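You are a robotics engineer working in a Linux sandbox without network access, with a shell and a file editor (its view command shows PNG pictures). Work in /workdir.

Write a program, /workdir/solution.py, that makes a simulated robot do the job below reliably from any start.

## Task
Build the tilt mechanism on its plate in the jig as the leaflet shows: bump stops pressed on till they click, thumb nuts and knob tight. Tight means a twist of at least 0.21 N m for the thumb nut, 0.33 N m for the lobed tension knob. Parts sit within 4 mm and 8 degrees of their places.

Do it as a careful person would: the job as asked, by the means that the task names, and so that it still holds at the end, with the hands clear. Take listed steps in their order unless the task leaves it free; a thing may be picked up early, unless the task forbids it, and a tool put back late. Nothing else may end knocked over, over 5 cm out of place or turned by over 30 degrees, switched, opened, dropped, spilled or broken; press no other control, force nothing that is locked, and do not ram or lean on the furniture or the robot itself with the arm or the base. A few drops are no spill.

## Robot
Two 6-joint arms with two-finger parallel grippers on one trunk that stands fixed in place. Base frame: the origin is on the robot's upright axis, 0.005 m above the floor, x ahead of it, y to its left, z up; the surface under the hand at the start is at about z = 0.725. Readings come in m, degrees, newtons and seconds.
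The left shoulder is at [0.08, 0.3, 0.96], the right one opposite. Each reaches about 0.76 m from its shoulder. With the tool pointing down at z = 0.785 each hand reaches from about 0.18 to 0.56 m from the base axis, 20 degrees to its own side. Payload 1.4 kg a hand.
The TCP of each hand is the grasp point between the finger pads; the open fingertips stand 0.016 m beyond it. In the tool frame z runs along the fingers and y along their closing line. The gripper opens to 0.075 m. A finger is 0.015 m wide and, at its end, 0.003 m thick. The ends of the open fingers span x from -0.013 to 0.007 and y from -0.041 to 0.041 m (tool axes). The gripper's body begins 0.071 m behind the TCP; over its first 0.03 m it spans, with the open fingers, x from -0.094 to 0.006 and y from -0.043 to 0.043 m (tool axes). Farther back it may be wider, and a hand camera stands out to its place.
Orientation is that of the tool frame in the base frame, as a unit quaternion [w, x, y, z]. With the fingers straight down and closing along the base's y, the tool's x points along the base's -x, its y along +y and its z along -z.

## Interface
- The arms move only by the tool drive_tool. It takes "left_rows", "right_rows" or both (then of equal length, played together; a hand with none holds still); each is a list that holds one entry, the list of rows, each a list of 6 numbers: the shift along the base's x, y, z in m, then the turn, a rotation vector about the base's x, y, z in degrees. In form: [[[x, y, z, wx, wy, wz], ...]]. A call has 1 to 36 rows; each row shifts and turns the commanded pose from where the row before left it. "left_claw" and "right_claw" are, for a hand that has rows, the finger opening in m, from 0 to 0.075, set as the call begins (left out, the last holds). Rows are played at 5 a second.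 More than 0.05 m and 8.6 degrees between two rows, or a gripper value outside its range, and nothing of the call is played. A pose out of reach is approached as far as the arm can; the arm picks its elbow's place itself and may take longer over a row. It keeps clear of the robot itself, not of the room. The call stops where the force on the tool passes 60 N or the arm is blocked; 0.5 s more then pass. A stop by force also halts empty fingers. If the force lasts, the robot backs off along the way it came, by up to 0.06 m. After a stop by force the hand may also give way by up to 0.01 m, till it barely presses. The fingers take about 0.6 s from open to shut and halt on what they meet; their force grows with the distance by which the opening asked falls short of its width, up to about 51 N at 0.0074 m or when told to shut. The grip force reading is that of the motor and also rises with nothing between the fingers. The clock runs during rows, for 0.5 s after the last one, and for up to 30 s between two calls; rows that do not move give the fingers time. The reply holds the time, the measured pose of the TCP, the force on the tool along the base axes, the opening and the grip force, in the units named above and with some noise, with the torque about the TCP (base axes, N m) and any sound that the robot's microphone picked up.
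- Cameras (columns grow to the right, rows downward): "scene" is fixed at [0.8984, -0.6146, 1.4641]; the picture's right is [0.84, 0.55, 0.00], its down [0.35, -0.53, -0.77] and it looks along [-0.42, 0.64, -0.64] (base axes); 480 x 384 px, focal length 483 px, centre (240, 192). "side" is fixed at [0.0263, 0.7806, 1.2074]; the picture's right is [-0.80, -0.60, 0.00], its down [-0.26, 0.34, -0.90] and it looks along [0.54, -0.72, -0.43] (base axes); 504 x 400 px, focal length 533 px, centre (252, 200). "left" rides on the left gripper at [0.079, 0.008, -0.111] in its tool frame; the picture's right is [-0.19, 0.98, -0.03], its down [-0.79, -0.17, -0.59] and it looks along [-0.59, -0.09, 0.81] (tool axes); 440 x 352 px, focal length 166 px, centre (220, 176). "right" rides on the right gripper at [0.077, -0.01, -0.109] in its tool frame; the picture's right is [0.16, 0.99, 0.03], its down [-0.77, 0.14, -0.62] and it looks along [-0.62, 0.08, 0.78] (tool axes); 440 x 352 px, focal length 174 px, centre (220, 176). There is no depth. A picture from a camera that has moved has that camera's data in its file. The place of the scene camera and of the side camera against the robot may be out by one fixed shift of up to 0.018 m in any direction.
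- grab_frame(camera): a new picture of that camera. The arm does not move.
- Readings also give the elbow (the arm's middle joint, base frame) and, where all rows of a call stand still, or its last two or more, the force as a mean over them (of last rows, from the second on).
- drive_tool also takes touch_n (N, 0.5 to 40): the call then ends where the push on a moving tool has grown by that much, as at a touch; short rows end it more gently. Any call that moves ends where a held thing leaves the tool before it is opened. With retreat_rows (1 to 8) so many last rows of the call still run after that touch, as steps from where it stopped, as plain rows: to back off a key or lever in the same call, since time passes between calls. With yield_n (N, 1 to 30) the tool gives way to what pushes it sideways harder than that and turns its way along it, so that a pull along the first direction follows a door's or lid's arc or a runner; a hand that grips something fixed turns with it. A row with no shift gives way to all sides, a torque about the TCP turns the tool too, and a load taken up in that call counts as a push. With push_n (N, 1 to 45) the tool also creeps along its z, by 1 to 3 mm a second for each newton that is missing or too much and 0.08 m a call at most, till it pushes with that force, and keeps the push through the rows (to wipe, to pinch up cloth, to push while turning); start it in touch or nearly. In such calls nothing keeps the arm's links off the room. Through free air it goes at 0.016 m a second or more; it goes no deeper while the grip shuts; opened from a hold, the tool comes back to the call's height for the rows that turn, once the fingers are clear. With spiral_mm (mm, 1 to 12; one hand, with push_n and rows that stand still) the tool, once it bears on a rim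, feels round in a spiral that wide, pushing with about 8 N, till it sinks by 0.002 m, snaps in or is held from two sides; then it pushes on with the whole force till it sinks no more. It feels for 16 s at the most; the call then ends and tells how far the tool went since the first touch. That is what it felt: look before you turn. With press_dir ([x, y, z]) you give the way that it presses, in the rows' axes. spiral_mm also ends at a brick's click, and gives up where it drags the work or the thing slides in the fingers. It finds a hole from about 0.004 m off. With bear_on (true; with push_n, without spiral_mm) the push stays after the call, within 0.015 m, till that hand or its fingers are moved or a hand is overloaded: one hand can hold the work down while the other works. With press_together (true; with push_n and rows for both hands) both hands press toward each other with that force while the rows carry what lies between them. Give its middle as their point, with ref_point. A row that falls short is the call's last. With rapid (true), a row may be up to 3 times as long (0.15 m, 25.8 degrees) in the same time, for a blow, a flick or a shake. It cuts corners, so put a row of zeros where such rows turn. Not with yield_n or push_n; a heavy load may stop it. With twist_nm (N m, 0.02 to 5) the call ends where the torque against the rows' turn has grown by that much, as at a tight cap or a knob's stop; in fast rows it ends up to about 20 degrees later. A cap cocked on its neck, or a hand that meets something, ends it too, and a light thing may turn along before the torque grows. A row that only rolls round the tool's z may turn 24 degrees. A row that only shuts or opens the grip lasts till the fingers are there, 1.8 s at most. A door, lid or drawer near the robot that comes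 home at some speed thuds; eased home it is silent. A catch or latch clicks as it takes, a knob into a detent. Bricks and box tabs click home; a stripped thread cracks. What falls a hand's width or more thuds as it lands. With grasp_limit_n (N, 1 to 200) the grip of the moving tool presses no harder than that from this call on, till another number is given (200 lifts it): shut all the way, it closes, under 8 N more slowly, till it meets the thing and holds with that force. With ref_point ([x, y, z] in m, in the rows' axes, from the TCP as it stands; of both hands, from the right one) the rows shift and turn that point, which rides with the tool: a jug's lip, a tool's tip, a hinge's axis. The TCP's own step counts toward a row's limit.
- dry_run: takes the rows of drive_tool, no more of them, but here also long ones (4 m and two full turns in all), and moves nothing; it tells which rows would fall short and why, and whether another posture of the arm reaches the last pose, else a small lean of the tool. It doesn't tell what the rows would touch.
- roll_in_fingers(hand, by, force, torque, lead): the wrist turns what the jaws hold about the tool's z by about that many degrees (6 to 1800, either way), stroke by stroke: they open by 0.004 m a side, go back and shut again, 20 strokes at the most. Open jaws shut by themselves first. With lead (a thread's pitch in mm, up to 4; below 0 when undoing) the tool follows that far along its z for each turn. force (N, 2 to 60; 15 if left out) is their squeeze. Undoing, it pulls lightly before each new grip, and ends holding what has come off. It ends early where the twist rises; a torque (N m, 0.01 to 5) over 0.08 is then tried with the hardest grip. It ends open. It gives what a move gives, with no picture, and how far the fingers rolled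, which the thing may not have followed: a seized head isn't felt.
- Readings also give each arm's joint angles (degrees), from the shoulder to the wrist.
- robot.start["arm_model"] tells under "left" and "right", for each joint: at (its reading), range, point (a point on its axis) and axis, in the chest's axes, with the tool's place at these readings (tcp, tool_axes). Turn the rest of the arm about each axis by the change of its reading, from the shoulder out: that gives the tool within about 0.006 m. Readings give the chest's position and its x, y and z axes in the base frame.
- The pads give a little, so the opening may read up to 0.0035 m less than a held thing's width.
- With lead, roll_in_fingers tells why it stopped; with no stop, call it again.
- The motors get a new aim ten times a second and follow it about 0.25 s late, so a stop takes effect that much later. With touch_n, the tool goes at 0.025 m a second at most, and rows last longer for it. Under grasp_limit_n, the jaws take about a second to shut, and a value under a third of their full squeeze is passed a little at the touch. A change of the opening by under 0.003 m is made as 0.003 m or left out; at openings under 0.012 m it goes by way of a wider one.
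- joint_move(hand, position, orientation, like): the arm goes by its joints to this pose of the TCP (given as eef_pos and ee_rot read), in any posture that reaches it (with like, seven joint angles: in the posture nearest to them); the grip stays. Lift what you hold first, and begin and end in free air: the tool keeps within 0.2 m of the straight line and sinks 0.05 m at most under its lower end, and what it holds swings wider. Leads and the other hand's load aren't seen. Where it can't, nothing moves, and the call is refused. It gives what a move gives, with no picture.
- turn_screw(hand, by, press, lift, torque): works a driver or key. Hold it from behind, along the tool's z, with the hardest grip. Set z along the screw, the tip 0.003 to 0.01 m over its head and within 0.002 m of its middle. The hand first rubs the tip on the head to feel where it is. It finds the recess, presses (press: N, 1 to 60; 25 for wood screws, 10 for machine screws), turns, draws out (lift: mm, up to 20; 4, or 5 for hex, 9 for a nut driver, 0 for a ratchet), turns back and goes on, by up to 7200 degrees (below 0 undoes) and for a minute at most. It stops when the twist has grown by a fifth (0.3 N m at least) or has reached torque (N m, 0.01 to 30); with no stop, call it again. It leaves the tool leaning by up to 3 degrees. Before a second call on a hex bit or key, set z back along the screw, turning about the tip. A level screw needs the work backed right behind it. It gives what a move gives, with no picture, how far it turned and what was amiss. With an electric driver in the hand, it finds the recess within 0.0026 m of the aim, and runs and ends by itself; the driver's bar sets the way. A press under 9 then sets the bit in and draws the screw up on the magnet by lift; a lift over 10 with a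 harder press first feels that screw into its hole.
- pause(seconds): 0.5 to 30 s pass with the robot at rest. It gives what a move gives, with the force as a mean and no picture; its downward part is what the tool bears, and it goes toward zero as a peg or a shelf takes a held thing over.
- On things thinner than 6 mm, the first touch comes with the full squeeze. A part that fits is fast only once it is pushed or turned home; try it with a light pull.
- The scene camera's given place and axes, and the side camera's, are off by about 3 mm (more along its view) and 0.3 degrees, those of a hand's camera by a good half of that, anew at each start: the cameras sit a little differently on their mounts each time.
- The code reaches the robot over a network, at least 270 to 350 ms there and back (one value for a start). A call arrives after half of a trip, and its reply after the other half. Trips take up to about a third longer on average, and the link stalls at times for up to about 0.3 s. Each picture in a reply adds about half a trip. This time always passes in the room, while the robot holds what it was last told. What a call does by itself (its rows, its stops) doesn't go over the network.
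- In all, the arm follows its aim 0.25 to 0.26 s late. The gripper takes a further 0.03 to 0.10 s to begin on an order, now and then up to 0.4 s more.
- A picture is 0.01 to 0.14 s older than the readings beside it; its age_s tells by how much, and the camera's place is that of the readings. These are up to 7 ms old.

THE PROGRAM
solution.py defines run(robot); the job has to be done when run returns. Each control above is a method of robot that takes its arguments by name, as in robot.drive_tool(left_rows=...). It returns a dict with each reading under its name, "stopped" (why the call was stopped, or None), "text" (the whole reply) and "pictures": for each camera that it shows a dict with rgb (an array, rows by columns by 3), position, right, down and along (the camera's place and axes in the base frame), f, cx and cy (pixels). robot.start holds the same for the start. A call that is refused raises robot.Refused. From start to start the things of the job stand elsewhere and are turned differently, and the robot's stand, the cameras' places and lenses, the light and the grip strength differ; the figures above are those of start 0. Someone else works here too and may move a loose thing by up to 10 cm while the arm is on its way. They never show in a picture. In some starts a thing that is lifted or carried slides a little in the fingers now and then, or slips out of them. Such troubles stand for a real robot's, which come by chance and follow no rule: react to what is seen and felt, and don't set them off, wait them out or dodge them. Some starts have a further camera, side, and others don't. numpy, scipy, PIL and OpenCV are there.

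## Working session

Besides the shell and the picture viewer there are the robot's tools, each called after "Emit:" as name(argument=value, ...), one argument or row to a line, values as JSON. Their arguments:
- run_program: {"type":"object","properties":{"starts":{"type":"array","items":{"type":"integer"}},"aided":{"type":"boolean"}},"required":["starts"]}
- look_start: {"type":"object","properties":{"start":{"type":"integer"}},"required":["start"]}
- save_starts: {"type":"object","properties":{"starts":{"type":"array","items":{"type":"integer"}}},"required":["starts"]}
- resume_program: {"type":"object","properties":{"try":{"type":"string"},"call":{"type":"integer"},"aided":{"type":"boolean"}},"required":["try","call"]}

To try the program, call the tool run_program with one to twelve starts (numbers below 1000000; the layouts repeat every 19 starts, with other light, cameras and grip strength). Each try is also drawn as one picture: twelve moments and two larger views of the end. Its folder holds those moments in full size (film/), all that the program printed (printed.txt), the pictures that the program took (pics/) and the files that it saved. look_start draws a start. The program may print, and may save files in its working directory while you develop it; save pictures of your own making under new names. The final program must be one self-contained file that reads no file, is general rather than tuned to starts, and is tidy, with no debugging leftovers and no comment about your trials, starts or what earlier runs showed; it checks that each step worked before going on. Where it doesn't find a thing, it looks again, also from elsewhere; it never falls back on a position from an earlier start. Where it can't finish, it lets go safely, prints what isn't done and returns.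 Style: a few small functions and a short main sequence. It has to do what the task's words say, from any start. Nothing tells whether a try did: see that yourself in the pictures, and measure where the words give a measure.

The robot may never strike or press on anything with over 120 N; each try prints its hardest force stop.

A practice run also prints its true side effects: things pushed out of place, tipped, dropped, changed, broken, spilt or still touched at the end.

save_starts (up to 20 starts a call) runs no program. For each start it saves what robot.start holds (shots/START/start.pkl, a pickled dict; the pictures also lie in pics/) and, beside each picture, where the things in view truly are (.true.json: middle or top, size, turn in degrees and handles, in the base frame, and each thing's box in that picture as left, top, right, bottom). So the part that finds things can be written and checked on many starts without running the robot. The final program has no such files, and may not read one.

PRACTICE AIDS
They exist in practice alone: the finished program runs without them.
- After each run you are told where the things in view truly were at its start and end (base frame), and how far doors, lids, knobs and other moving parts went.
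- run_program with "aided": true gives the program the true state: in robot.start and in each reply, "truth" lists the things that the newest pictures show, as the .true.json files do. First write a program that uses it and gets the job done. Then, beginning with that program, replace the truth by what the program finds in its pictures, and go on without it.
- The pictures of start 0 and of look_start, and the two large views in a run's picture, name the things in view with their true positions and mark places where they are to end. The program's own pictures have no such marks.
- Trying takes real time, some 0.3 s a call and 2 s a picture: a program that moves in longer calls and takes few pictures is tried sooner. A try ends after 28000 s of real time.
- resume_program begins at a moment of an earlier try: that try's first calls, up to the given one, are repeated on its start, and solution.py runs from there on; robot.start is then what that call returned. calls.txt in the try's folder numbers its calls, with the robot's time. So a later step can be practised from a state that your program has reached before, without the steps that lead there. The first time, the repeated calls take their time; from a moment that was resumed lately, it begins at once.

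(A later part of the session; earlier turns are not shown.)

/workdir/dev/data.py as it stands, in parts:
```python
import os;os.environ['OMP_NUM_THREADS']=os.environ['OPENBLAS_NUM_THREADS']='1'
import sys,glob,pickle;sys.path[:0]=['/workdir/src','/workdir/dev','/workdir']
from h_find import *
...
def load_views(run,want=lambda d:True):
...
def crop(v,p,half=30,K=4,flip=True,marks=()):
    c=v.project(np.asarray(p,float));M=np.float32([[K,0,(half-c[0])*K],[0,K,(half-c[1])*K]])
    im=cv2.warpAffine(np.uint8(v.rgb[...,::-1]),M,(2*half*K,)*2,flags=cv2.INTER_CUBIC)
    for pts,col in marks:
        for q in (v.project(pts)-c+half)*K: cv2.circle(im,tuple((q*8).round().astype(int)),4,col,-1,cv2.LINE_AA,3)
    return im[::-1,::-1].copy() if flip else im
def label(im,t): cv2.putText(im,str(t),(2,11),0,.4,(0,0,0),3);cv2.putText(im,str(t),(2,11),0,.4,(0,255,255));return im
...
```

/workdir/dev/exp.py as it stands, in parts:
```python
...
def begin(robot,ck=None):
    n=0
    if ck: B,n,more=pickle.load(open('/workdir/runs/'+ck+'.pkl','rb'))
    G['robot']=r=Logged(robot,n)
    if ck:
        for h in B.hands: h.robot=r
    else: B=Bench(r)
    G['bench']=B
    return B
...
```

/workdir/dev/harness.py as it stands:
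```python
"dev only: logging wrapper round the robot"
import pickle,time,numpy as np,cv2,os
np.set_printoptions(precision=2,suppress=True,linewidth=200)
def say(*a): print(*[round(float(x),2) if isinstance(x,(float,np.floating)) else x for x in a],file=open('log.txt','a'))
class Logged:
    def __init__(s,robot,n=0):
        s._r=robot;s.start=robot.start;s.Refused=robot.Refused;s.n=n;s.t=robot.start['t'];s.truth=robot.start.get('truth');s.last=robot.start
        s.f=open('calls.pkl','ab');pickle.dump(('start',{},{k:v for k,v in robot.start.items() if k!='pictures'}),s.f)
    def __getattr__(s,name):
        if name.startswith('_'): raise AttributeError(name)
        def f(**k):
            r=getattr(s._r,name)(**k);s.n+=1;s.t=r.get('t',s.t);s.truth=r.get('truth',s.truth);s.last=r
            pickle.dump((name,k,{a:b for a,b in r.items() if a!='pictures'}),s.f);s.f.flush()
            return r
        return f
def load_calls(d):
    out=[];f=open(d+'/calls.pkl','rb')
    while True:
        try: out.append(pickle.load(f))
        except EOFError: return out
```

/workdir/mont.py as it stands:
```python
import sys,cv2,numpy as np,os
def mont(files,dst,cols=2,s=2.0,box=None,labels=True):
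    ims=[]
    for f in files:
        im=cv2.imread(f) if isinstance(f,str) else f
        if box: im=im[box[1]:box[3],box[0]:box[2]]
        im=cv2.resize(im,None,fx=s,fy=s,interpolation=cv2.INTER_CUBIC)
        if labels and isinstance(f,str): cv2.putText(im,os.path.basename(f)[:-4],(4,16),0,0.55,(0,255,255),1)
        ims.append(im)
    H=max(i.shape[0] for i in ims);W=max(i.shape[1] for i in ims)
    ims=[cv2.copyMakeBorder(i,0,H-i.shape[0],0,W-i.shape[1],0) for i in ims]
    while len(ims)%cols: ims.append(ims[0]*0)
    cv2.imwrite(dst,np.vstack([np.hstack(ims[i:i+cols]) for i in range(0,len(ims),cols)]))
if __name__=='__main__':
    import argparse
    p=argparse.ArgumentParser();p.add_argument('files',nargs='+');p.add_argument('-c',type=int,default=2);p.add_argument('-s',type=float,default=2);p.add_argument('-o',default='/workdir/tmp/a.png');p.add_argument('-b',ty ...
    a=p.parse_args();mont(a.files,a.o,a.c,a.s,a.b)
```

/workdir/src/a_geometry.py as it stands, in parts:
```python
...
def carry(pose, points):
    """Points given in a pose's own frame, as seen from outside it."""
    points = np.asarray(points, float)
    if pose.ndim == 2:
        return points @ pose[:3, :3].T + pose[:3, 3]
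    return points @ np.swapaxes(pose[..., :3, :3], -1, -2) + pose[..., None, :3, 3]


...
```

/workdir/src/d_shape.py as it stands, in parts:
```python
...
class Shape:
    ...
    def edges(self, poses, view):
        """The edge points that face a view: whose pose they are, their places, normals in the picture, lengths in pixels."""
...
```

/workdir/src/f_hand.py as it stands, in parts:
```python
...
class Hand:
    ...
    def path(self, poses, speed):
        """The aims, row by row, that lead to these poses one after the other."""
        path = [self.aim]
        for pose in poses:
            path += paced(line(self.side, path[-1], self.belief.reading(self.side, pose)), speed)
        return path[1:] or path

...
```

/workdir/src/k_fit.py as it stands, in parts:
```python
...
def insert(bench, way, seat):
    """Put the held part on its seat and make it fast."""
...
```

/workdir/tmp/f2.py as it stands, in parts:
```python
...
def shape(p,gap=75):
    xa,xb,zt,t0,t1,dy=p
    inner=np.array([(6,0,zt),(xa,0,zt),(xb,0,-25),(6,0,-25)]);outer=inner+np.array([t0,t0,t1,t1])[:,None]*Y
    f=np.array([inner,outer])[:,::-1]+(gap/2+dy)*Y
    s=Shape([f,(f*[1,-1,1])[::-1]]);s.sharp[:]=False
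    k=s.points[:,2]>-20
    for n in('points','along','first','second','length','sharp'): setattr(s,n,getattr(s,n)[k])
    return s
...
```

```bash
cd /workdir && W=170 dev/lg 013_start10 279 316 '> take|> let_go|look ' | head -60
```

```text
 279 577 < move_part True
 279 577 < fit (bush[30 4 15] t0 h180 s0.60 [-2.45 0.37 1.83 -0.11 2.21 -0.92])
 279 577 > fit Seat(saddle bush [-30 4 4])
 279 577 > move_part bush[-131 -23.9 0.1] t91 h-179 s0.60 Seat(saddle bush [-30 4 4])
 279 577 < plan (Way(left c1.0 w12 at[-135 -24 11] lean-4 hd1 ->[-85 216 12] t91) False)
 280 580 l cross 5r [30.1 3.3 129.6] err [1.4 -0.1 -5.2 0.4 0.4 0] F [0 2 -1] gap 47.5 
 281 584 l glide 14r [-137.4 -20.9 48.1] err [-1.8 3.1 -2.9 0.2 0 0] F [-1 2 0] gap 35.6 
 282 584 < locate (0.69 [-141.4 -23.9 -0.2] t87.7)
 283 587 l glide 10r [-135.7 -22.3 17.8] err [-0.9 1.6 0.6 0.1 0.3 0] F [-2 0 -0] gap 35.6 
 285 590 l glide 7r [-134.1 -25.2 13.7] err [0.4 -1.2 2.6 -0.3 -0.2 -0.1] F [1 -1 -0] gap 35.6 
 286 592 l glide 7r [-134.6 -24.1 10.2] err [-0.2 -0.1 -1 0 0.4 -0.1] F [2 -1 -0] gap 35.6 
 287 594 l go 5r [-134.9 -23.8 10.2] err [-0.4 0.2 -0.9 0.1 0.5 -0.1] F [0 0 0] gap 11.2 
 288 594 < feel_hold (0.29 0.36 [0.01 0 0 0 0.05 -0.01])
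 289 598 l glide 11r [-135.4 -22.8 33.3] err [-0.7 0.8 -2.1 0 0.1 0] F [0 0 -1] gap 11.2 part [-141.5 -22.8 22.5] t86.1 
 289 598 > set_aside Way(left c1.0 w12 at[-135 -24 11] lean-4 hd1 ->[-85 216 12] t91)
 291 608 l glide 39r [-97.4 264.5 34.4] err [-6.1 46.2 -3.1 -9.1 3.6 59.9] F [-1 0 1] gap 11.2 part [-91.5 266.9 23.7] t86.2 
 292 608 < feel_hold (0.32 0.41 [-0.11 0.12 -0.83 0.01 -0.81 -0.02])
 293 610 l glide 7r [-99.4 266.8 22.9] err [-8.3 48.3 -2.7 -9 4.6 59.8] F [1 -1 -1] gap 11.2 part [-93.7 269 13] t85.3 stopped in row 3 (left hand): the force on the tool
 294 614 l glide 17r [-95.6 266.5 22.9] err [-4.5 48.1 -2.7 -9.7 4.2 60.2] F [-5 0 6] gap 11.2 part [-89.8 268.7 13.1] t85.6 
 295 616 l glide 7r [-94.1 265.6 22.6] err [-3 47.2 -3.1 -9.8 3.7 59.9] F [-2 0 6] gap 11.2 part [-88.3 267.9 12.8] t86.1 
 296 618 l go 5r [-93.6 265.8 22.3] err [-2.5 47.4 3.1 -9.8 3.6 60] F [-7 0 20] gap 11.2 part [-87.7 268 12.5] t86.2 
 297 621 l go 11r [-92.8 265.2 22.7] err [0.7 -0.6 1.4 0.5 -0.3 -0.3] F [-3 -1 7] gap 11.2 
 298 623 l go 3r [-93.7 266.3 21.7] err [-0.1 0.5 0.4 0.2 0.1 -0.1] F [-1 0 3] gap 19.8 
 299 626 l land 9r [-96.1 266.5 44.4] err [-2.5 0.7 -2.9 0.3 0.6 0.1] F [2 0 -0] gap 19.8 
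 300 627 l go 1r [-96.4 266.6 57.9] err [-2.8 0.8 -4.4 0.5 0.8 0.1] F [0 -1 0] gap 35.9 
 301 627 < locate (0.40 [-88.5 269.8 11.9] t90.6)
 301 627 < move_part True
 301 627 > move_part bush[-97.3 263.1 11.8] t91 h-143 s0.40 Seat(saddle bush [-30 4 4])
 301 627 < plan (Way(left c0.0 w22 at[-97 263 20] lean-1 hd-53 ->[-85 184 12] t90) False)
 302 630 l cross 1r [-95.1 266.5 83.3] err [-1.4 0.6 -4.3 0.3 0.8 0.1] F [0 0 -2] gap 35.9 
 303 635 l glide 21r [-98.1 264.9 56.6] err [-0.8 1.9 -3.4 0.1 0.7 -0.9] F [0 -1 -0] gap 40.0 
 304 635 < locate (0.49 [-106.5 257.3 12.3] t88.8)
 305 638 l glide 10r [-97.7 264.3 23.8] err [0 0.4 -2 0 0.1 -0.1] F [-1 0 0] gap 40.0 
 307 641 l glide 7r [-98 264.1 20.1] err [-0.4 0.3 0.3 -0.1 0 -0.1] F [1 -1 0] gap 40.0 
 308 643 l go 5r [-98.1 264.2 20.1] err [-0.5 0.5 0.3 -0.1 0 -0.1] F [0 0 0] gap 21.0 
 309 643 < feel_hold (0.42 0.40 [-0.1 0.12 0.01 -0.04 0.89 0.13])
 310 647 l glide 11r [-98.3 265.3 44.8] err [0.1 1.1 -0.3 0 0 0] F [-1 0 0] gap 21.0 part [-106.5 258.2 37.6] t89.5 
 310 647 > set_aside Way(left c0.0 w22 at[-97 263 20] lean-1 hd-53 ->[-85 184 12] t90)
 311 653 l glide 25r [-94.6 188.5 35.2] err [0.5 -1.1 0.9 0.1 -0.3 0] F [2 0 -1] gap 21.0 part [-84.9 183.4 28.1] t90.3 
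 312 653 < feel_hold (0.66 0.75 [0.02 0.1 0.12 -0.07 0.69 0.16])
 313 656 l glide 7r [-95 189.3 22.6] err [0 -0.1 -0.8 0 -0.3 -0.1] F [0 -1 1] gap 21.0 part [-85.4 184.4 15.4] t90.3 
 314 658 l go 5r [-94.5 189.4 19.9] err [0.6 0 3 0 -0.3 0.1] F [-1 0 2] gap 21.0 part [-84.9 184.5 12.7] t90.3 
 315 659 l go 1r [-94.5 189.9 20.2] err [0 0.5 1.2 0 0 0] F [1 -1 1] gap 21.0 
 316 661 l go 3r [-94.3 189.4 20.1] err [0.2 -0.1 1.1 0.1 -0.1 -0.2] F [0 1 0] gap 29.5 
```

```bash
cd /workdir && W=170 dev/lg 013_start4 286 345 '> take|> let_go' | head -90
```

```text
 286 610 look 126 [-0.28 2.29 -0.76 0.05 0.03 0.05]
 286 610 < move_part True
 286 610 < fit (bush[30 4 15] t0 h180 s0.26 [0.93 1.26 -0.9 3.54 2.73 -1.57])
 286 610 > fit Seat(saddle bush [-30 4 4])
 286 610 > move_part bush[-84.1 198 11.2] t0 h119 s0.56 Seat(saddle bush [-30 4 4])
 286 610 < plan (Way(left c2.8 w12 at[-83 199 24] lean-12 hd29 ->[-30 4 4] t0) True)
 287 611 l cross 1r [19.2 34.7 76.5] err [4.6 0.3 -10 0.6 -0.6 -0.2] F [4 -4 -2] gap 47.5 
 288 619 l glide 32r [-79 201.1 56.9] err [2.9 2.5 -7.2 0.3 -0.4 -1.1] F [0 -1 1] gap 36.3 
 289 619 look 151 [-0.45 1.09 -0.27 0.04 -0.16 -0.22]
 289 619 < locate (0.54 [-83.9 198 0.1] t0.7)
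 290 622 l glide 10r [-82.1 199.9 26.9] err [0.4 1.2 -3.1 0.1 -0.1 -0.2] F [0 0 -0] gap 36.3 
 291 622 look 131 [-0.07 0.75 -0.11 0.06 -0.14 -0.02]
 292 625 l glide 7r [-82.1 199.7 21.8] err [0.4 0.9 -2.2 -0.1 -0.1 -0.2] F [0 0 2] gap 36.3 
 293 627 l glide 7r [-82.5 199.1 22.4] err [0 0.2 -1.6 0 0 -0.1] F [0 1 0] gap 36.3 
 294 629 l go 5r [-82.8 199 22.5] err [-0.3 0.2 -1.5 -0.1 0.1 0] F [0 0 -0] gap 11.2 
 295 629 look 130 [-0.11 0.13 -0.21 0.03 -0.1 -0.03]
 295 629 < feel_hold (0.53 0.53 [0.08 0.01 0 -0.01 0.02 0.01])
 296 633 l glide 11r [-82.1 199.2 46.8] err [0.6 0 -0.7 0 -0.1 -0.1] F [-2 1 0] gap 11.2 part [-83.2 198.6 24.4] t1.2 
 296 633 > insert Way(left c2.8 w12 at[-83 199 24] lean-12 hd29 ->[-30 4 4] t0) Seat(saddle bush [-30 4 4])
 297 637 l glide 18r [-30.7 5.7 44.4] err [-0.7 -0.1 0.1 -0.2 0.1 -0.1] F [-3 2 0] gap 11.2 part [-30.7 3.9 22.1] t0.2 
 297 637 > slide_on left Seat(saddle bush [-30 4 4]) [-30 4 4] t0.0
 298 637 look 179 [-1.39 1.68 0.18 0 -0.08 -0.02]
 298 637 < feel_hold (0.65 0.74 [0.29 0.12 0.54 -0.09 0.86 0.12])
 299 640 l glide 7r [-30.4 5.9 35.2] err [-0.5 0.2 -0.7 0 0.1 0.1] F [0 0 -1] gap 11.2 part [-30.6 4.1 12.3] t0.1 
 300 643 l land 9r [-29.6 5.5 30.9] err [0.3 -0.3 3.1 -0.4 0.1 -0.1] F [-2 2 1] gap 11.2 part [-29.7 3.6 8.1] t0.4 
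 301 647 l press14 15r [-30 5.1 27.9] err [-0.2 -0.5 0.2 -0.5 0.1 -0.3] F [0 1 -0] gap 11.2 part [-30.2 3.1 5.1] t0.5 
 302 648 l land 4r [-30 5.1 27.6] err [-0.1 -0.7 4.8 -0.5 0.1 -0.3] F [1 0 4] gap 11.2 part [-30.1 3.1 4.8] t0.5 
 303 648 look 161 [-0.13 1.16 0.64 -0.08 -0.08 0.06]
 303 648 < feel_hold (0.55 0.66 [0.18 0.02 -0.7 -0.03 0.04 0.05])
 304 650 l go 1r [-29.9 5.8 28.4] err [0 -0.2 1.1 0 0 0.2] F [-1 1 0] gap 11.2 
 305 652 l go 3r [-29.9 6.1 28.4] err [0 0.2 1.2 0.1 0.1 0.1] F [0 0 0] gap 20.4 
 306 654 l land 9r [-30.8 6 51.9] err [-0.9 0 -1.4 0 0.2 0] F [-1 0 1] gap 20.4 
 307 656 l go 1r [-31.6 6.4 65.8] err [-1.7 0.5 -2.5 0.1 0.6 -0.1] F [0 0 -1] gap 35.8 
 308 656 look 164 [-1.49 -0.09 -0.32 -0.01 -0.03 -0.15]
 308 656 < move_part True
 308 656 < fit (bush[-30 4 15] t0 h180 s0.54 [0.37 -3.2 0.54 -8.65 -1.52 0.77])
 308 656 > fit Seat(pivot pin [0 4 19.5])
 308 656 > move_part pin[-39.2 296.7 19.1] t1 h0 s0.43 Seat(pivot pin [0 4 19.5])
 308 656 < plan (Way(left c0.4 w10 at[-44 297 28] lean-0 hd0 ->[0 4 20] t9) True)
 309 662 l glide 21r [-42.7 296.2 66.7] err [1.5 -0.5 -1.4 0.2 0 0.2] F [2 1 -0] gap 35.8 
 310 662 look 164 [-0.43 1.09 -0.13 -0.06 0.1 -0.01]
 310 662 < locate (0.55 [-39.3 296.2 18.9] t0.2)
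 311 665 l glide 10r [-44.5 295.5 34.1] err [-0.2 -0.6 0 0 0 -0.3] F [0 0 -0] gap 35.8 
 312 665 look 113 [0.25 0.31 -0.14 0.01 0.02 -0.04]
 313 668 l glide 7r [-42.8 296.3 29.9] err [1.4 -0.1 1.8 -0.1 -0.2 -0.1] F [3 0 0] gap 35.8 
 314 670 l glide 7r [-43.9 296.5 29.1] err [0.3 0.2 1 0 -0.2 0] F [1 1 0] gap 35.8 
 315 672 l go 5r [-44.2 296.3 28.8] err [0 0 0.7 -0.1 -0.1 0] F [0 0 1] gap 8.8 
 316 672 look 133 [-0.28 0.26 0.01 -0.01 0.04 -0.02]
 316 672 < feel_hold (0.40 0.39 [-0.31 -0.01 0 0 0.22 -0.04])
 317 676 l glide 11r [-43.7 295.6 53.2] err [0.8 -0.9 -0.6 0 0 0] F [6 0 -2] gap 8.8 part [-38.5 295.6 43.4] t0.0 
 317 676 > insert Way(left c0.4 w10 at[-44 297 28] lean-0 hd0 ->[0 4 20] t9) Seat(pivot pin [0 4 19.5])
 318 680 l glide 17r [-5 6.7 52] err [0.3 1.1 -0.1 0.3 0 -0.2] F [-3 3 1] gap 8.8 part [0.2 5.1 42.3] t8.7 
 318 680 > slide_on left Seat(pivot pin [0 4 19.5]) [0 4 19.5] t9.0
 319 680 look 140 [-1.25 1.03 0.09 0.12 -0.02 -0.11]
 319 680 < feel_hold (0.58 0.66 [0.2 -0.05 0.19 0.02 -0.54 -0.17])
 320 683 l glide 7r [-7.1 5.3 40.7] err [-2.2 -0.3 -2.8 0.1 0.2 -0.1] F [-4 3 0] gap 8.9 part [-2.2 3.7 30.7] t8.9 
 321 685 l glide 7r [-6.6 6.5 41.9] err [-1.7 0.8 -1.5 0.2 0.1 -0.1] F [-7 5 1] gap 8.9 part [-1.7 4.9 32] t8.8 
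 322 687 l glide 7r [-3.3 5.2 43.4] err [1.6 -0.4 0 -0.2 -0.2 0] F [2 -1 -1] gap 8.9 part [1.7 3.5 33.5] t9.2 
 323 690 l land 9r [-4.1 5.4 36.2] err [0.8 -0.3 0.8 -0.1 0 0.1] F [6 -6 -2] gap 8.9 part [0.8 3.7 26.3] t9.1 
 324 692 l land 6r [-3.3 5.5 29.8] err [1.7 -0.1 4.4 -0.3 0.1 0.2] F [-4 2 1] gap 8.9 part [1.7 3.9 19.9] t9.3 
 325 692 look 116 [-0.66 0.35 0.21 0.05 -0.05 -0.05]
 325 692 < feel_hold (0.43 0.54 [-0.12 0.01 0.16 0 0 0.09])
 326 694 l go 1r [-2.8 5.9 30.7] err [0.9 0 1.6 0.1 0 0] F [-3 2 0] gap 8.9 
 327 695 l go 3r [-2.2 5.3 31.5] err [1.5 -0.4 2.5 0 -0.1 0.1] F [0 -1 -0] gap 18.0 
 328 698 l land 9r [-2.3 5.6 55.5] err [1.5 -0.2 0.4 -0.3 0 0] F [4 -1 0] gap 18.0 
 329 699 l go 1r [-3.5 5.3 69.7] err [0.3 -0.6 -0.4 -0.1 0.4 0.2] F [8 -5 -2] gap 34.2 
 330 699 look 143 [-0.69 0.65 -0.14 0.08 -0.01 -0.02]
 330 699 < move_part True
 330 699 < fit (pin[0 4 19.5] t9 h0 s0.55 [0.69 -0.57 -3.78 0.51 -6.99 1.27])
 330 699 > fit Seat(small spring [0 32 4])
 330 699 > move_part spring[-104.5 78 7.2] t1 h6 s0.50 Seat(small spring [0 32 4])
 330 699 < plan (Way(left c1.5 w12 at[-105 78 18] lean4 hd36 ->[0 32 4] t0) True)
 331 701 l cross 3r [-3.2 5.5 124.6] err [1 -0.1 -0.7 -0.2 0.3 0.2] F [-1 1 -2] gap 34.2 
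 332 705 l glide 14r [-102.7 77 59.4] err [1.4 -0.2 1.1 -0.3 0.1 0.2] F [-1 0 -1] gap 30.1 
 333 705 look 168 [-1.5 0.51 -0.13 0 0.08 -0.12]
 333 705 < locate (0.42 [-105.1 78.7 0] t1.8)
 334 708 l glide 10r [-104.3 78.5 24.8] err [1.1 0 0.6 -0.2 -0.1 0.2] F [-1 0 -1] gap 30.1 
 335 708 look 149 [-0.09 0.6 -0.05 -0.01 0 -0.02]
 336 711 l glide 7r [-104.2 78.4 19.2] err [1.6 -0.6 1 0 -0.1 0.2] F [-1 1 0] gap 30.1 
 337 713 l glide 7r [-105.3 78.7 18] err [0.5 -0.2 -0.2 -0.2 -0.1 0] F [-1 1 0] gap 30.1 
 338 715 l go 5r [-104.3 77.4 17.8] err [1.4 -1.5 -0.4 -0.4 -0.3 -0.1] F [0 0 -0] gap 11.0 
 339 715 look 142 [-0.36 -0.01 0 -0.03 -0.01 -0.03]
 339 715 < feel_hold (0.19 0.36 [-0.14 0.06 -0.01 -0.03 0.83 0])
 340 719 l glide 11r [-104.6 78 42.3] err [0 0.7 -0.5 0.2 0.1 0.3] F [1 -1 -1] gap 11.0 part [-104.4 78.1 24.5] t1.6 
 340 719 > insert Way(left c1.5 w12 at[-105 78 18] lean4 hd36 ->[0 32 4] t0) Seat(small spring [0 32 4])
 341 723 l glide 15r [0.6 30.3 45.3] err [0.7 -0.9 0.5 -0.2 -0.2 -0.4] F [0 0 0] gap 11.0 part [0.7 31 27.5] t0.3 
 341 723 > slide_on left Seat(small spring [0 32 4]) [0 32 4] t0.0
 342 723 look 151 [-0.44 0.96 0.14 0.02 0.01 0.01]
 342 723 < feel_hold (0.31 0.33 [-0.19 0.03 0.06 0.01 -0.86 0])
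 343 726 l glide 7r [0.8 30.5 37.6] err [0.8 -0.8 1.8 -0.1 -0.2 0.1] F [-1 0 0] gap 11.0 part [0.9 31.1 19.8] t0.2 
```

```bash
cd /workdir && W=170 dev/lg 013_start4 263 286 '> take|> let_go' | head -50; cat > dev/cr <<'E'
#!/usr/bin/env python3
"cr RUN x,y,z half K n1 n2 ... : crops round a jig point (or 'h' = held part / tool tip), with model marks if M=1"
import sys;sys.path.insert(0,'/workdir/dev')
from data import *
run,p,half,K=sys.argv[1:5];ns=[]
for a in sys.argv[5:]:
    ns+=list(range(int(a.split('-')[0]),int(a.split('-')[-1])+1))
V=load_views('/workdir/runs/'+run,lambda d:d['n'] in ns);ims=[]
for v in V:
    P=carry(v.tool,[0,0,14]) if p=='h' else np.array(eval(p),float)
    marks=[]
    if os.environ.get('M'):
        for n,pose,fit in v.parts: marks.append((BYNAME[n].shape.edges(pose[None],v)[1],(0,255,0) if fit else (0,255,255)))
        marks.append((JIG_OUTLINE[0],(255,0,255)))
    ims.append(label(crop(v,P,int(half),int(K),marks=marks),'%d %s'%(v.n,v.tag.split('/')[-1])))
mont(ims,'/workdir/tmp/a.png',min(len(ims),max(1,1500//(2*int(half)*int(K)))),1)
E
chmod +x dev/cr; dev/cr 013_start4 10,10,10 62 3 276-345
```

```text
 263 557 look 110 [0.32 0.68 -0.35 -0.01 0.08 0.05]
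 263 557 < move_part True
 263 557 < fit (stop[-30 -32 14.5] t0 h-75 s0.51 [0.18 0.14 -0.96 1.7 -1.34 5.06])
 263 557 > fit Seat(saddle bush [30 4 4])
 263 557 > move_part bush[-108.5 149.1 11.3] t0 h176 s0.50 Seat(saddle bush [30 4 4])
 263 557 < plan (Way(left c0.2 w24 at[-109 149 24] lean4 hd-4 ->[30 4 4] t0) True)
 264 560 l cross 5r [-31.4 -32 124] err [-0.2 1.2 -4.9 0.4 0.4 0] F [0 -1 -1] gap 40.0 
 265 566 l glide 26r [-109 149.5 63.6] err [-0.2 0.4 -0.8 0.2 0 -0.2] F [-2 1 1] gap 48.2 
 266 566 look 143 [-0.96 0.15 0.26 0.03 0.07 -0.08]
 266 566 < locate (0.50 [-108.4 148.7 0] t1.0)
 267 569 l glide 10r [-109.4 149.3 29.5] err [-0.3 0.3 -0.8 0.3 0.2 0] F [-1 0 -1] gap 48.2 
 268 569 look 142 [0.02 0.21 0.2 0.01 0.06 0.07]
 269 572 l glide 7r [-109 149.4 23.6] err [0.1 0.5 -0.7 0.1 0.1 0] F [1 -1 -1] gap 48.2 
 270 574 l go 5r [-108.8 148.9 23.6] err [0.1 0 -0.7 0 0 -0.1] F [0 1 0] gap 23.0 
 271 574 look 150 [-0.07 0.33 0.16 0.01 0.05 0]
 271 574 < feel_hold (0.40 0.37 [-0.87 0.04 0.03 -0.06 0.38 0.05])
 272 578 l glide 11r [-108.9 149.2 48.5] err [0 0.1 -0.1 0 0 0.2] F [-2 0 1] gap 23.0 part [-107.6 149 24.8] t0.3 
 272 578 > insert Way(left c0.2 w24 at[-109 149 24] lean4 hd-4 ->[30 4 4] t0) Seat(saddle bush [30 4 4])
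 273 586 l glide 35r [24.1 25.4 48] err [-7.1 21.4 2.2 1.9 0.2 31] F [-1 1 1] gap 23.0 part [22.8 25.5 24.3] t1.9 
 273 586 > slide_on left Seat(saddle bush [30 4 4]) [30 4 4] t0.0
 274 586 look 126 [-0.32 -0.65 -0.19 0.01 0.09 -0.1]
 274 586 < feel_hold (0.51 0.60 [-0.12 -0.05 -0.05 -0.03 -0.51 -0.03])
 275 588 l glide 7r [23.2 26.2 42.4] err [-7.9 22.2 5.7 1.5 0 30.7] F [0 -1 3] gap 23.0 part [22.1 26.2 18.7] t1.4 
 276 590 l glide 7r [23.4 26.7 42.4] err [-7.7 22.7 5.7 1.7 0.1 30.7] F [-2 2 3] gap 23.0 part [22.2 26.8 18.7] t1.7 
 277 593 l glide 7r [23.7 26.9 42] err [-7.4 23 5.3 1.7 0.4 30.8] F [1 0 5] gap 23.0 part [22.4 27 18.3] t1.7 
 278 595 l land 9r [23.9 26.1 41.4] err [-7.2 22.2 12.7 1.4 0.1 30.5] F [-1 2 9] gap 23.0 part [22.7 26.1 17.7] t1.4 
 279 599 l press14 15r [15.5 33.1 22.3] err [-15.7 29.1 -6.4 3.9 1.1 31.1] F [-4 4 2] gap 23.4 part [13.6 34 -1.4] t4.0 
 280 601 l land 4r [15.8 32.8 22.4] err [-15.4 28.8 -1.3 3.9 1.1 31.1] F [3 -3 4] gap 23.4 part [13.9 33.6 -1.3] t4.0 
 281 601 look 119 [-0.82 -0.08 -0.12 -0.01 0.16 -0.07]
 281 601 < feel_hold (0.17 0.20 [0.44 0.16 2.43 0.07 0.2 -0.01])
 282 604 l go 7r [14.5 33.7 21.9] err [-0.1 0.9 0.5 0.3 0 -0.2] F [-6 5 3] gap 23.4 
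 283 605 l go 3r [13 37.2 22] err [-1.8 4.4 0.5 1.4 0.2 0] F [0 0 3] gap 32.1 
 284 608 l land 9r [13.8 36 37.7] err [-0.9 3.2 -9.8 1.2 0.2 -0.5] F [-3 2 1] gap 32.3 
 285 610 l go 1r [14.3 37.1 49.4] err [-0.4 4.3 -13 1.1 0.3 -0.2] F [0 0 -0] gap 47.5 
 286 610 look 126 [-0.28 2.29 -0.76 0.05 0.03 0.05]
 286 610 < move_part True
 286 610 < fit (bush[30 4 15] t0 h180 s0.26 [0.93 1.26 -0.9 3.54 2.73 -1.57])
 286 610 > fit Seat(saddle bush [-30 4 4])
 286 610 > move_part bush[-84.1 198 11.2] t0 h119 s0.56 Seat(saddle bush [-30 4 4])
 286 610 < plan (Way(left c2.8 w12 at[-83 199 24] lean-12 hd29 ->[-30 4 4] t0) True)
```

```bash
cd /workdir && cat > tmp/q.py <<'E'
import sys;sys.path.insert(0,'/workdir/dev')
from data import *
for run,ns in(('013_start4',(272,273,275,276)),('013_start10',(289,290,291,293))):
    L=load_calls('runs/'+run)
    for n in ns:
        name,k,r=L[n];rows=np.array(k['left_rows'][0]);print(run,n,len(rows),rows.sum(0),r['left_joint angles'],r['stopped'],r['left_ft_torque'])
print(L[0][2]['arm_model']['left'])
E
python3 tmp/q.py
```

```text
013_start4 272 11 [ 0.    0.    0.02 -0.02  0.   -0.08] [27.2, 24.4, 0.0, 120.8, 29.2, 92.4, 12.5] None [0.01, -0.04, 0.01]
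013_start4 273 35 [   0.11   -0.14    0.      8.69    6.04 -145.09] [42.1, 49.1, 0.0, 77.5, 54.8, 89.4, -117.7] None [-0.1, 0.0, -0.07]
013_start4 275 7 [ 0.    0.   -0.01  0.05 -0.69  0.02] [42.1, 48.9, 0.0, 79.2, 52.7, 89.7, -117.8] None [-0.28, 0.23, -0.05]
013_start4 276 7 [ 0.    0.   -0.    0.14  0.    0.02] [42.0, 49.0, 0.0, 79.0, 53.0, 89.7, -117.9] None [-0.18, -0.05, -0.08]
013_start10 289 11 [-0.    0.    0.02  0.03  0.46 -0.07] [48.1, 46.4, 0.0, 88.9, 48.7, 84.0, 53.6] None [-0.01, -0.01, 0.01]
013_start10 290 36 [   0.02    0.27   -0.01   -9.45  -23.6  -143.21] [20.8, 6.1, 0.0, 156.1, 9.0, 88.1, -117.7] None [-0.02, 0.1, 0.02]
013_start10 291 3 [-0.    0.   -0.    0.07  0.74  0.12] [20.5, 6.5, 0.0, 156.1, 9.1, 87.9, -117.7] None [0.01, -0.01, 0.03]
013_start10 293 7 [ 0.    0.   -0.01 -0.12 -0.57  0.26] [20.3, 9.5, 0.0, 157.0, 5.5, 87.9, -117.7] stopped in row 3 (left hand): the force on the tool passed its limit at 60 N (the readings are from after the stop); the commanded pose is now the measured one [0.02, 0.01, -0.01]
{'at': [-41.98, 24.02, 0.0, 80.41, 75.12, 90.55, -41.88], 'range': [[-148.0, 173.0], [-88.0, 118.0], [0.0, 0.0], [2.0, 175.0], [-88.0, 88.0], [2.0, 178.0], [-118.0, 118.0]], 'point': [[0.06, 0.3, -0.0409], [0.0749, 0.3134, 0.0], [0.0749, 0.3134, 0.0], [0.1548, 0.3852, 0.2411], [0.3423, 0.5539, 0.2382], [0.372, 0.5808, 0.1645], [0.3427, 0.5548, 0.1289]], 'axis': [[0.0, 0.0, -1.0], [-0.6689, 0.7434, 0.0], [0.0, 0.0, 0.0], [-0.6689, 0.7434, 0.0], [-0.6689, 0.7434, 0.0], [0.7433, 0.6689, 0.0078], [0.0006, -0.0123, 0.9999]], 'slides': [False, False, False, False, False, False, False], 'tcp': [0.2986, 0.5563, -0.0021], 'tool_axes': [[-1.0, -0.0018, 0.0006], [-0.0018, 0.9999, 0.0123], [-0.0006, 0.0123, -0.9999]]}
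```

```bash
cd /workdir && W=150 dev/lg 013_start0 54 208 '> take|> let_go|look | l | r |feel_hold' | head -90; python3 mont.py runs/013_start0/film/$(ls runs/013_start0/film | sed -n 1p) runs/013_start0/film/$(ls runs/013_start0/film | sed -n 12p) -c 2 -s 1.5; ls runs/013_start0/film
```

```text
 54 84 jig [533.47 87.06 742.49 5.23 0.99]
 54 84 found rod[26.7 353.8 20.5] t3 h-0 s0.53
 54 84 found pin[-40.5 296.5 20.1] t1 h-0 s0.52
 54 84 found cover[-2.7 -288.7 26.4] t0 h165 s0.80
 54 84 found knob[175.6 -254.5 16.2] t2 h37 s0.85
 54 84 found disc[90.2 -235.4 10.1] t2 h-2 s0.89
 54 84 found spring[158.5 -186.5 21.1] t1 h0 s0.48
 54 84 found stop[-52 146.8 7.6] t89 h114 s0.65
 54 84 found stop[-115.4 4.6 7.2] t89 h-52 s0.64
 54 84 found nut[-197.8 -345 -5.7] t1 h2 s0.80
 54 84 found nut[-156.8 -448.4 -6.2] t4 h-0 s0.78
 54 84 found nut[-112.1 -146.3 5.7] t0 h6 s0.77
 54 84 found nut[-131.4 -224.8 -6] t1 h1 s0.76
 54 84 found spring[-127.4 48.7 -5.7] t90 h10 s0.41
 54 84 found bush[85.4 216.9 12] t2 h25 s0.41
 54 84 found sleeve[-22.2 152.7 14.9] t1 h1 s0.62
 54 84 found sleeve[124.5 61.8 15] t1 h1 s0.59
 54 84 found sleeve[82.1 158.5 15.2] t0 h3 s0.58
 54 84 found sleeve[9.3 198.8 15.5] t1 h5 s0.52
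 54 84 > draw_jig_near 
 54 84 > clear_lane 
 54 84 > move_part nut[-197.8 -345 -5.7] t1 h2 s0.80
 54 84 < plan (Way(right c0.1 w22 at[-198 -345 7] lean-0 hd-96 ->[-95 -215 0] t1) False)
 56 110 < locate (-0.01 [-197.8 -345 -12.2] t1.1)
 56 110 ! FAILED find_under the thumb nut is not where it was
 56 110 ! FAILED take the thumb nut is not where it was
 56 110 < move_part False
 56 110 > move_part nut[-156.8 -448.4 -6.2] t4 h-0 s0.78
 56 110 < plan (Way(right c0.1 w22 at[-157 -449 6] lean-0 hd-36 ->[-95 -245 0] t0) False)
 58 117 < locate (0.76 [-156.3 -447.4 -12.7] t2.0)
 65 132 > set_aside Way(right c0.1 w22 at[-157 -449 6] lean-0 hd-36 ->[-95 -245 0] t0)
 74 147 < locate (0.76 [-94.1 -245.8 0] t0.9)
 74 147 < move_part True
 74 147 > move_part nut[-131.4 -224.8 -6] t1 h1 s0.76
 74 147 < plan (Way(right c2.5 w22 at[-134 -225 12] lean16 hd0 ->[-95 -320 0] t1) False)
 76 152 < locate (0.63 [-131.6 -224.7 -12] t0.5)
 82 164 > set_aside Way(right c2.5 w22 at[-134 -225 12] lean16 hd0 ->[-95 -320 0] t1)
 91 178 < locate (0.74 [-93.8 -318.7 0] t0.2)
 91 178 < move_part True
 91 178 > move_part stop[-52 146.8 7.6] t89 h114 s0.65
 91 178 < plan (Way(left c5.3 w16 at[-54 152 17] lean44 hd-66 ->[-95 173 1] t9) False)
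 94 188 < locate (0.55 [-51.8 136 8.2] t90.2)
 100 200 > set_aside Way(left c5.3 w16 at[-54 152 17] lean44 hd-66 ->[-95 173 1] t9)
 109 216 < locate (0.55 [-93.5 172.4 -0.2] t0.2)
 109 216 < move_part True
 109 216 > move_part stop[-115.4 4.6 7.2] t89 h-52 s0.64
 109 216 < plan (Way(right c9.5 w16 at[-112 1 19] lean36 hd-232 ->[-94 -38 2] t17) False)
 112 229 < locate (0.16 [-122.9 18.7 8.1] t90.1)
 112 229 ! FAILED find_under the bump stop is not where it was
 112 229 ! FAILED take the bump stop is not where it was
 112 229 < move_part False
 112 229 > move_part spring[-127.4 48.7 -5.7] t90 h10 s0.41
 112 229 < plan (Way(left c6.5 w12 at[-139 47 7] lean36 hd10 ->[-94 27 16] t166) False)
 115 240 < locate (0.43 [-129.3 47 -12.1] t1.2)
 115 240 ! FAILED find_under the small spring lies otherwise than thought
 115 240 ! FAILED take the small spring lies otherwise than thought
 115 240 < move_part False
 115 240 > move_part spring[-129.3 47.2 -4.8] t1 h0 s0.43
 115 240 < plan (Way(left c4.2 w12 at[-135 47 11] lean44 hd0 ->[-95 235 0] t4) False)
 117 244 < locate (0.45 [-129.9 46.7 -12.2] t0.5)
 123 256 > set_aside Way(left c4.2 w12 at[-135 47 11] lean44 hd0 ->[-95 235 0] t4)
 132 271 < locate (0.42 [-94.5 233.7 -0.2] t0.7)
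 132 271 < move_part True
 132 271 > slide_jig stud[0 -32 49.5] t0 h0 s1.00 ((398 0))
 152 309 > survey 
 206 394 jig [395.2 -5.25 739.65 4.61 0.99]
 206 394 found rod[26.4 353.8 18.1] t1 h-0 s0.56
 206 394 found pin[-39.4 295.6 18.2] t2 h-0 s0.43
 206 394 found cover[-2.3 -288.7 26.9] t0 h165 s0.79
 206 394 found knob[175.7 -255.1 15.9] t1 h38 s0.85
 206 394 found disc[90.4 -235.2 10.5] t1 h1 s0.86
 206 394 found spring[158 -187.7 20.1] t2 h-6 s0.67
 206 394 found stop[-93.6 171.7 10.4] t0 h8 s0.74
 206 394 found stop[-132.7 129 -4.3] t88 h-103 s0.65
 206 394 found nut[-93.4 -246.2 6.4] t1 h4 s0.80
 206 394 found nut[-111.9 -147.1 6.7] t1 h-5 s0.79
 206 394 found nut[-93.1 -318.8 7.1] t0 h3 s0.72
 206 394 found nut[-129.7 -220 -5.6] t1 h-5 s0.72
 206 394 found spring[-94.8 233.5 7.3] t2 h6 s0.58
 206 394 found bush[85.5 216.4 10.8] t1 h25 s0.48
 206 394 found bush[-126 280.4 -0.9] t1 h0 s0.45
 206 394 found sleeve[-21.9 152.1 15.3] t0 h1 s0.70
 206 394 found sleeve[9.6 198 15.8] t0 h1 s0.67
 206 394 found sleeve[82 157.3 15.1] t0 h-4 s0.66
 206 394 found sleeve[123.9 61 15.2] t2 h-1 s0.58
 206 394 > fit Seat(bump stop [30 -32 4])
 206 394 > move_part stop[-132.7 129 -4.3] t88 h-103 s0.65 Seat(bump stop [30 -32 4])
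 206 394 < plan (Way(right c6.5 w21 at[-129 128 10] lean24 hd-193 ->[95 -383 8] t90) False)
 208 424 < locate (0.60 [-134 139 -4.2] t91.2)
 208 424 ! FAILED find_under the bump stop lies otherwise than thought
00_0s.png
01_19s.png
02_44s.png
03_61s.png
04_110s.png
05_132s.png
06_164s.png
07_194s.png
08_244s.png
09_293s.png
10_364s.png
11_425s.png
```

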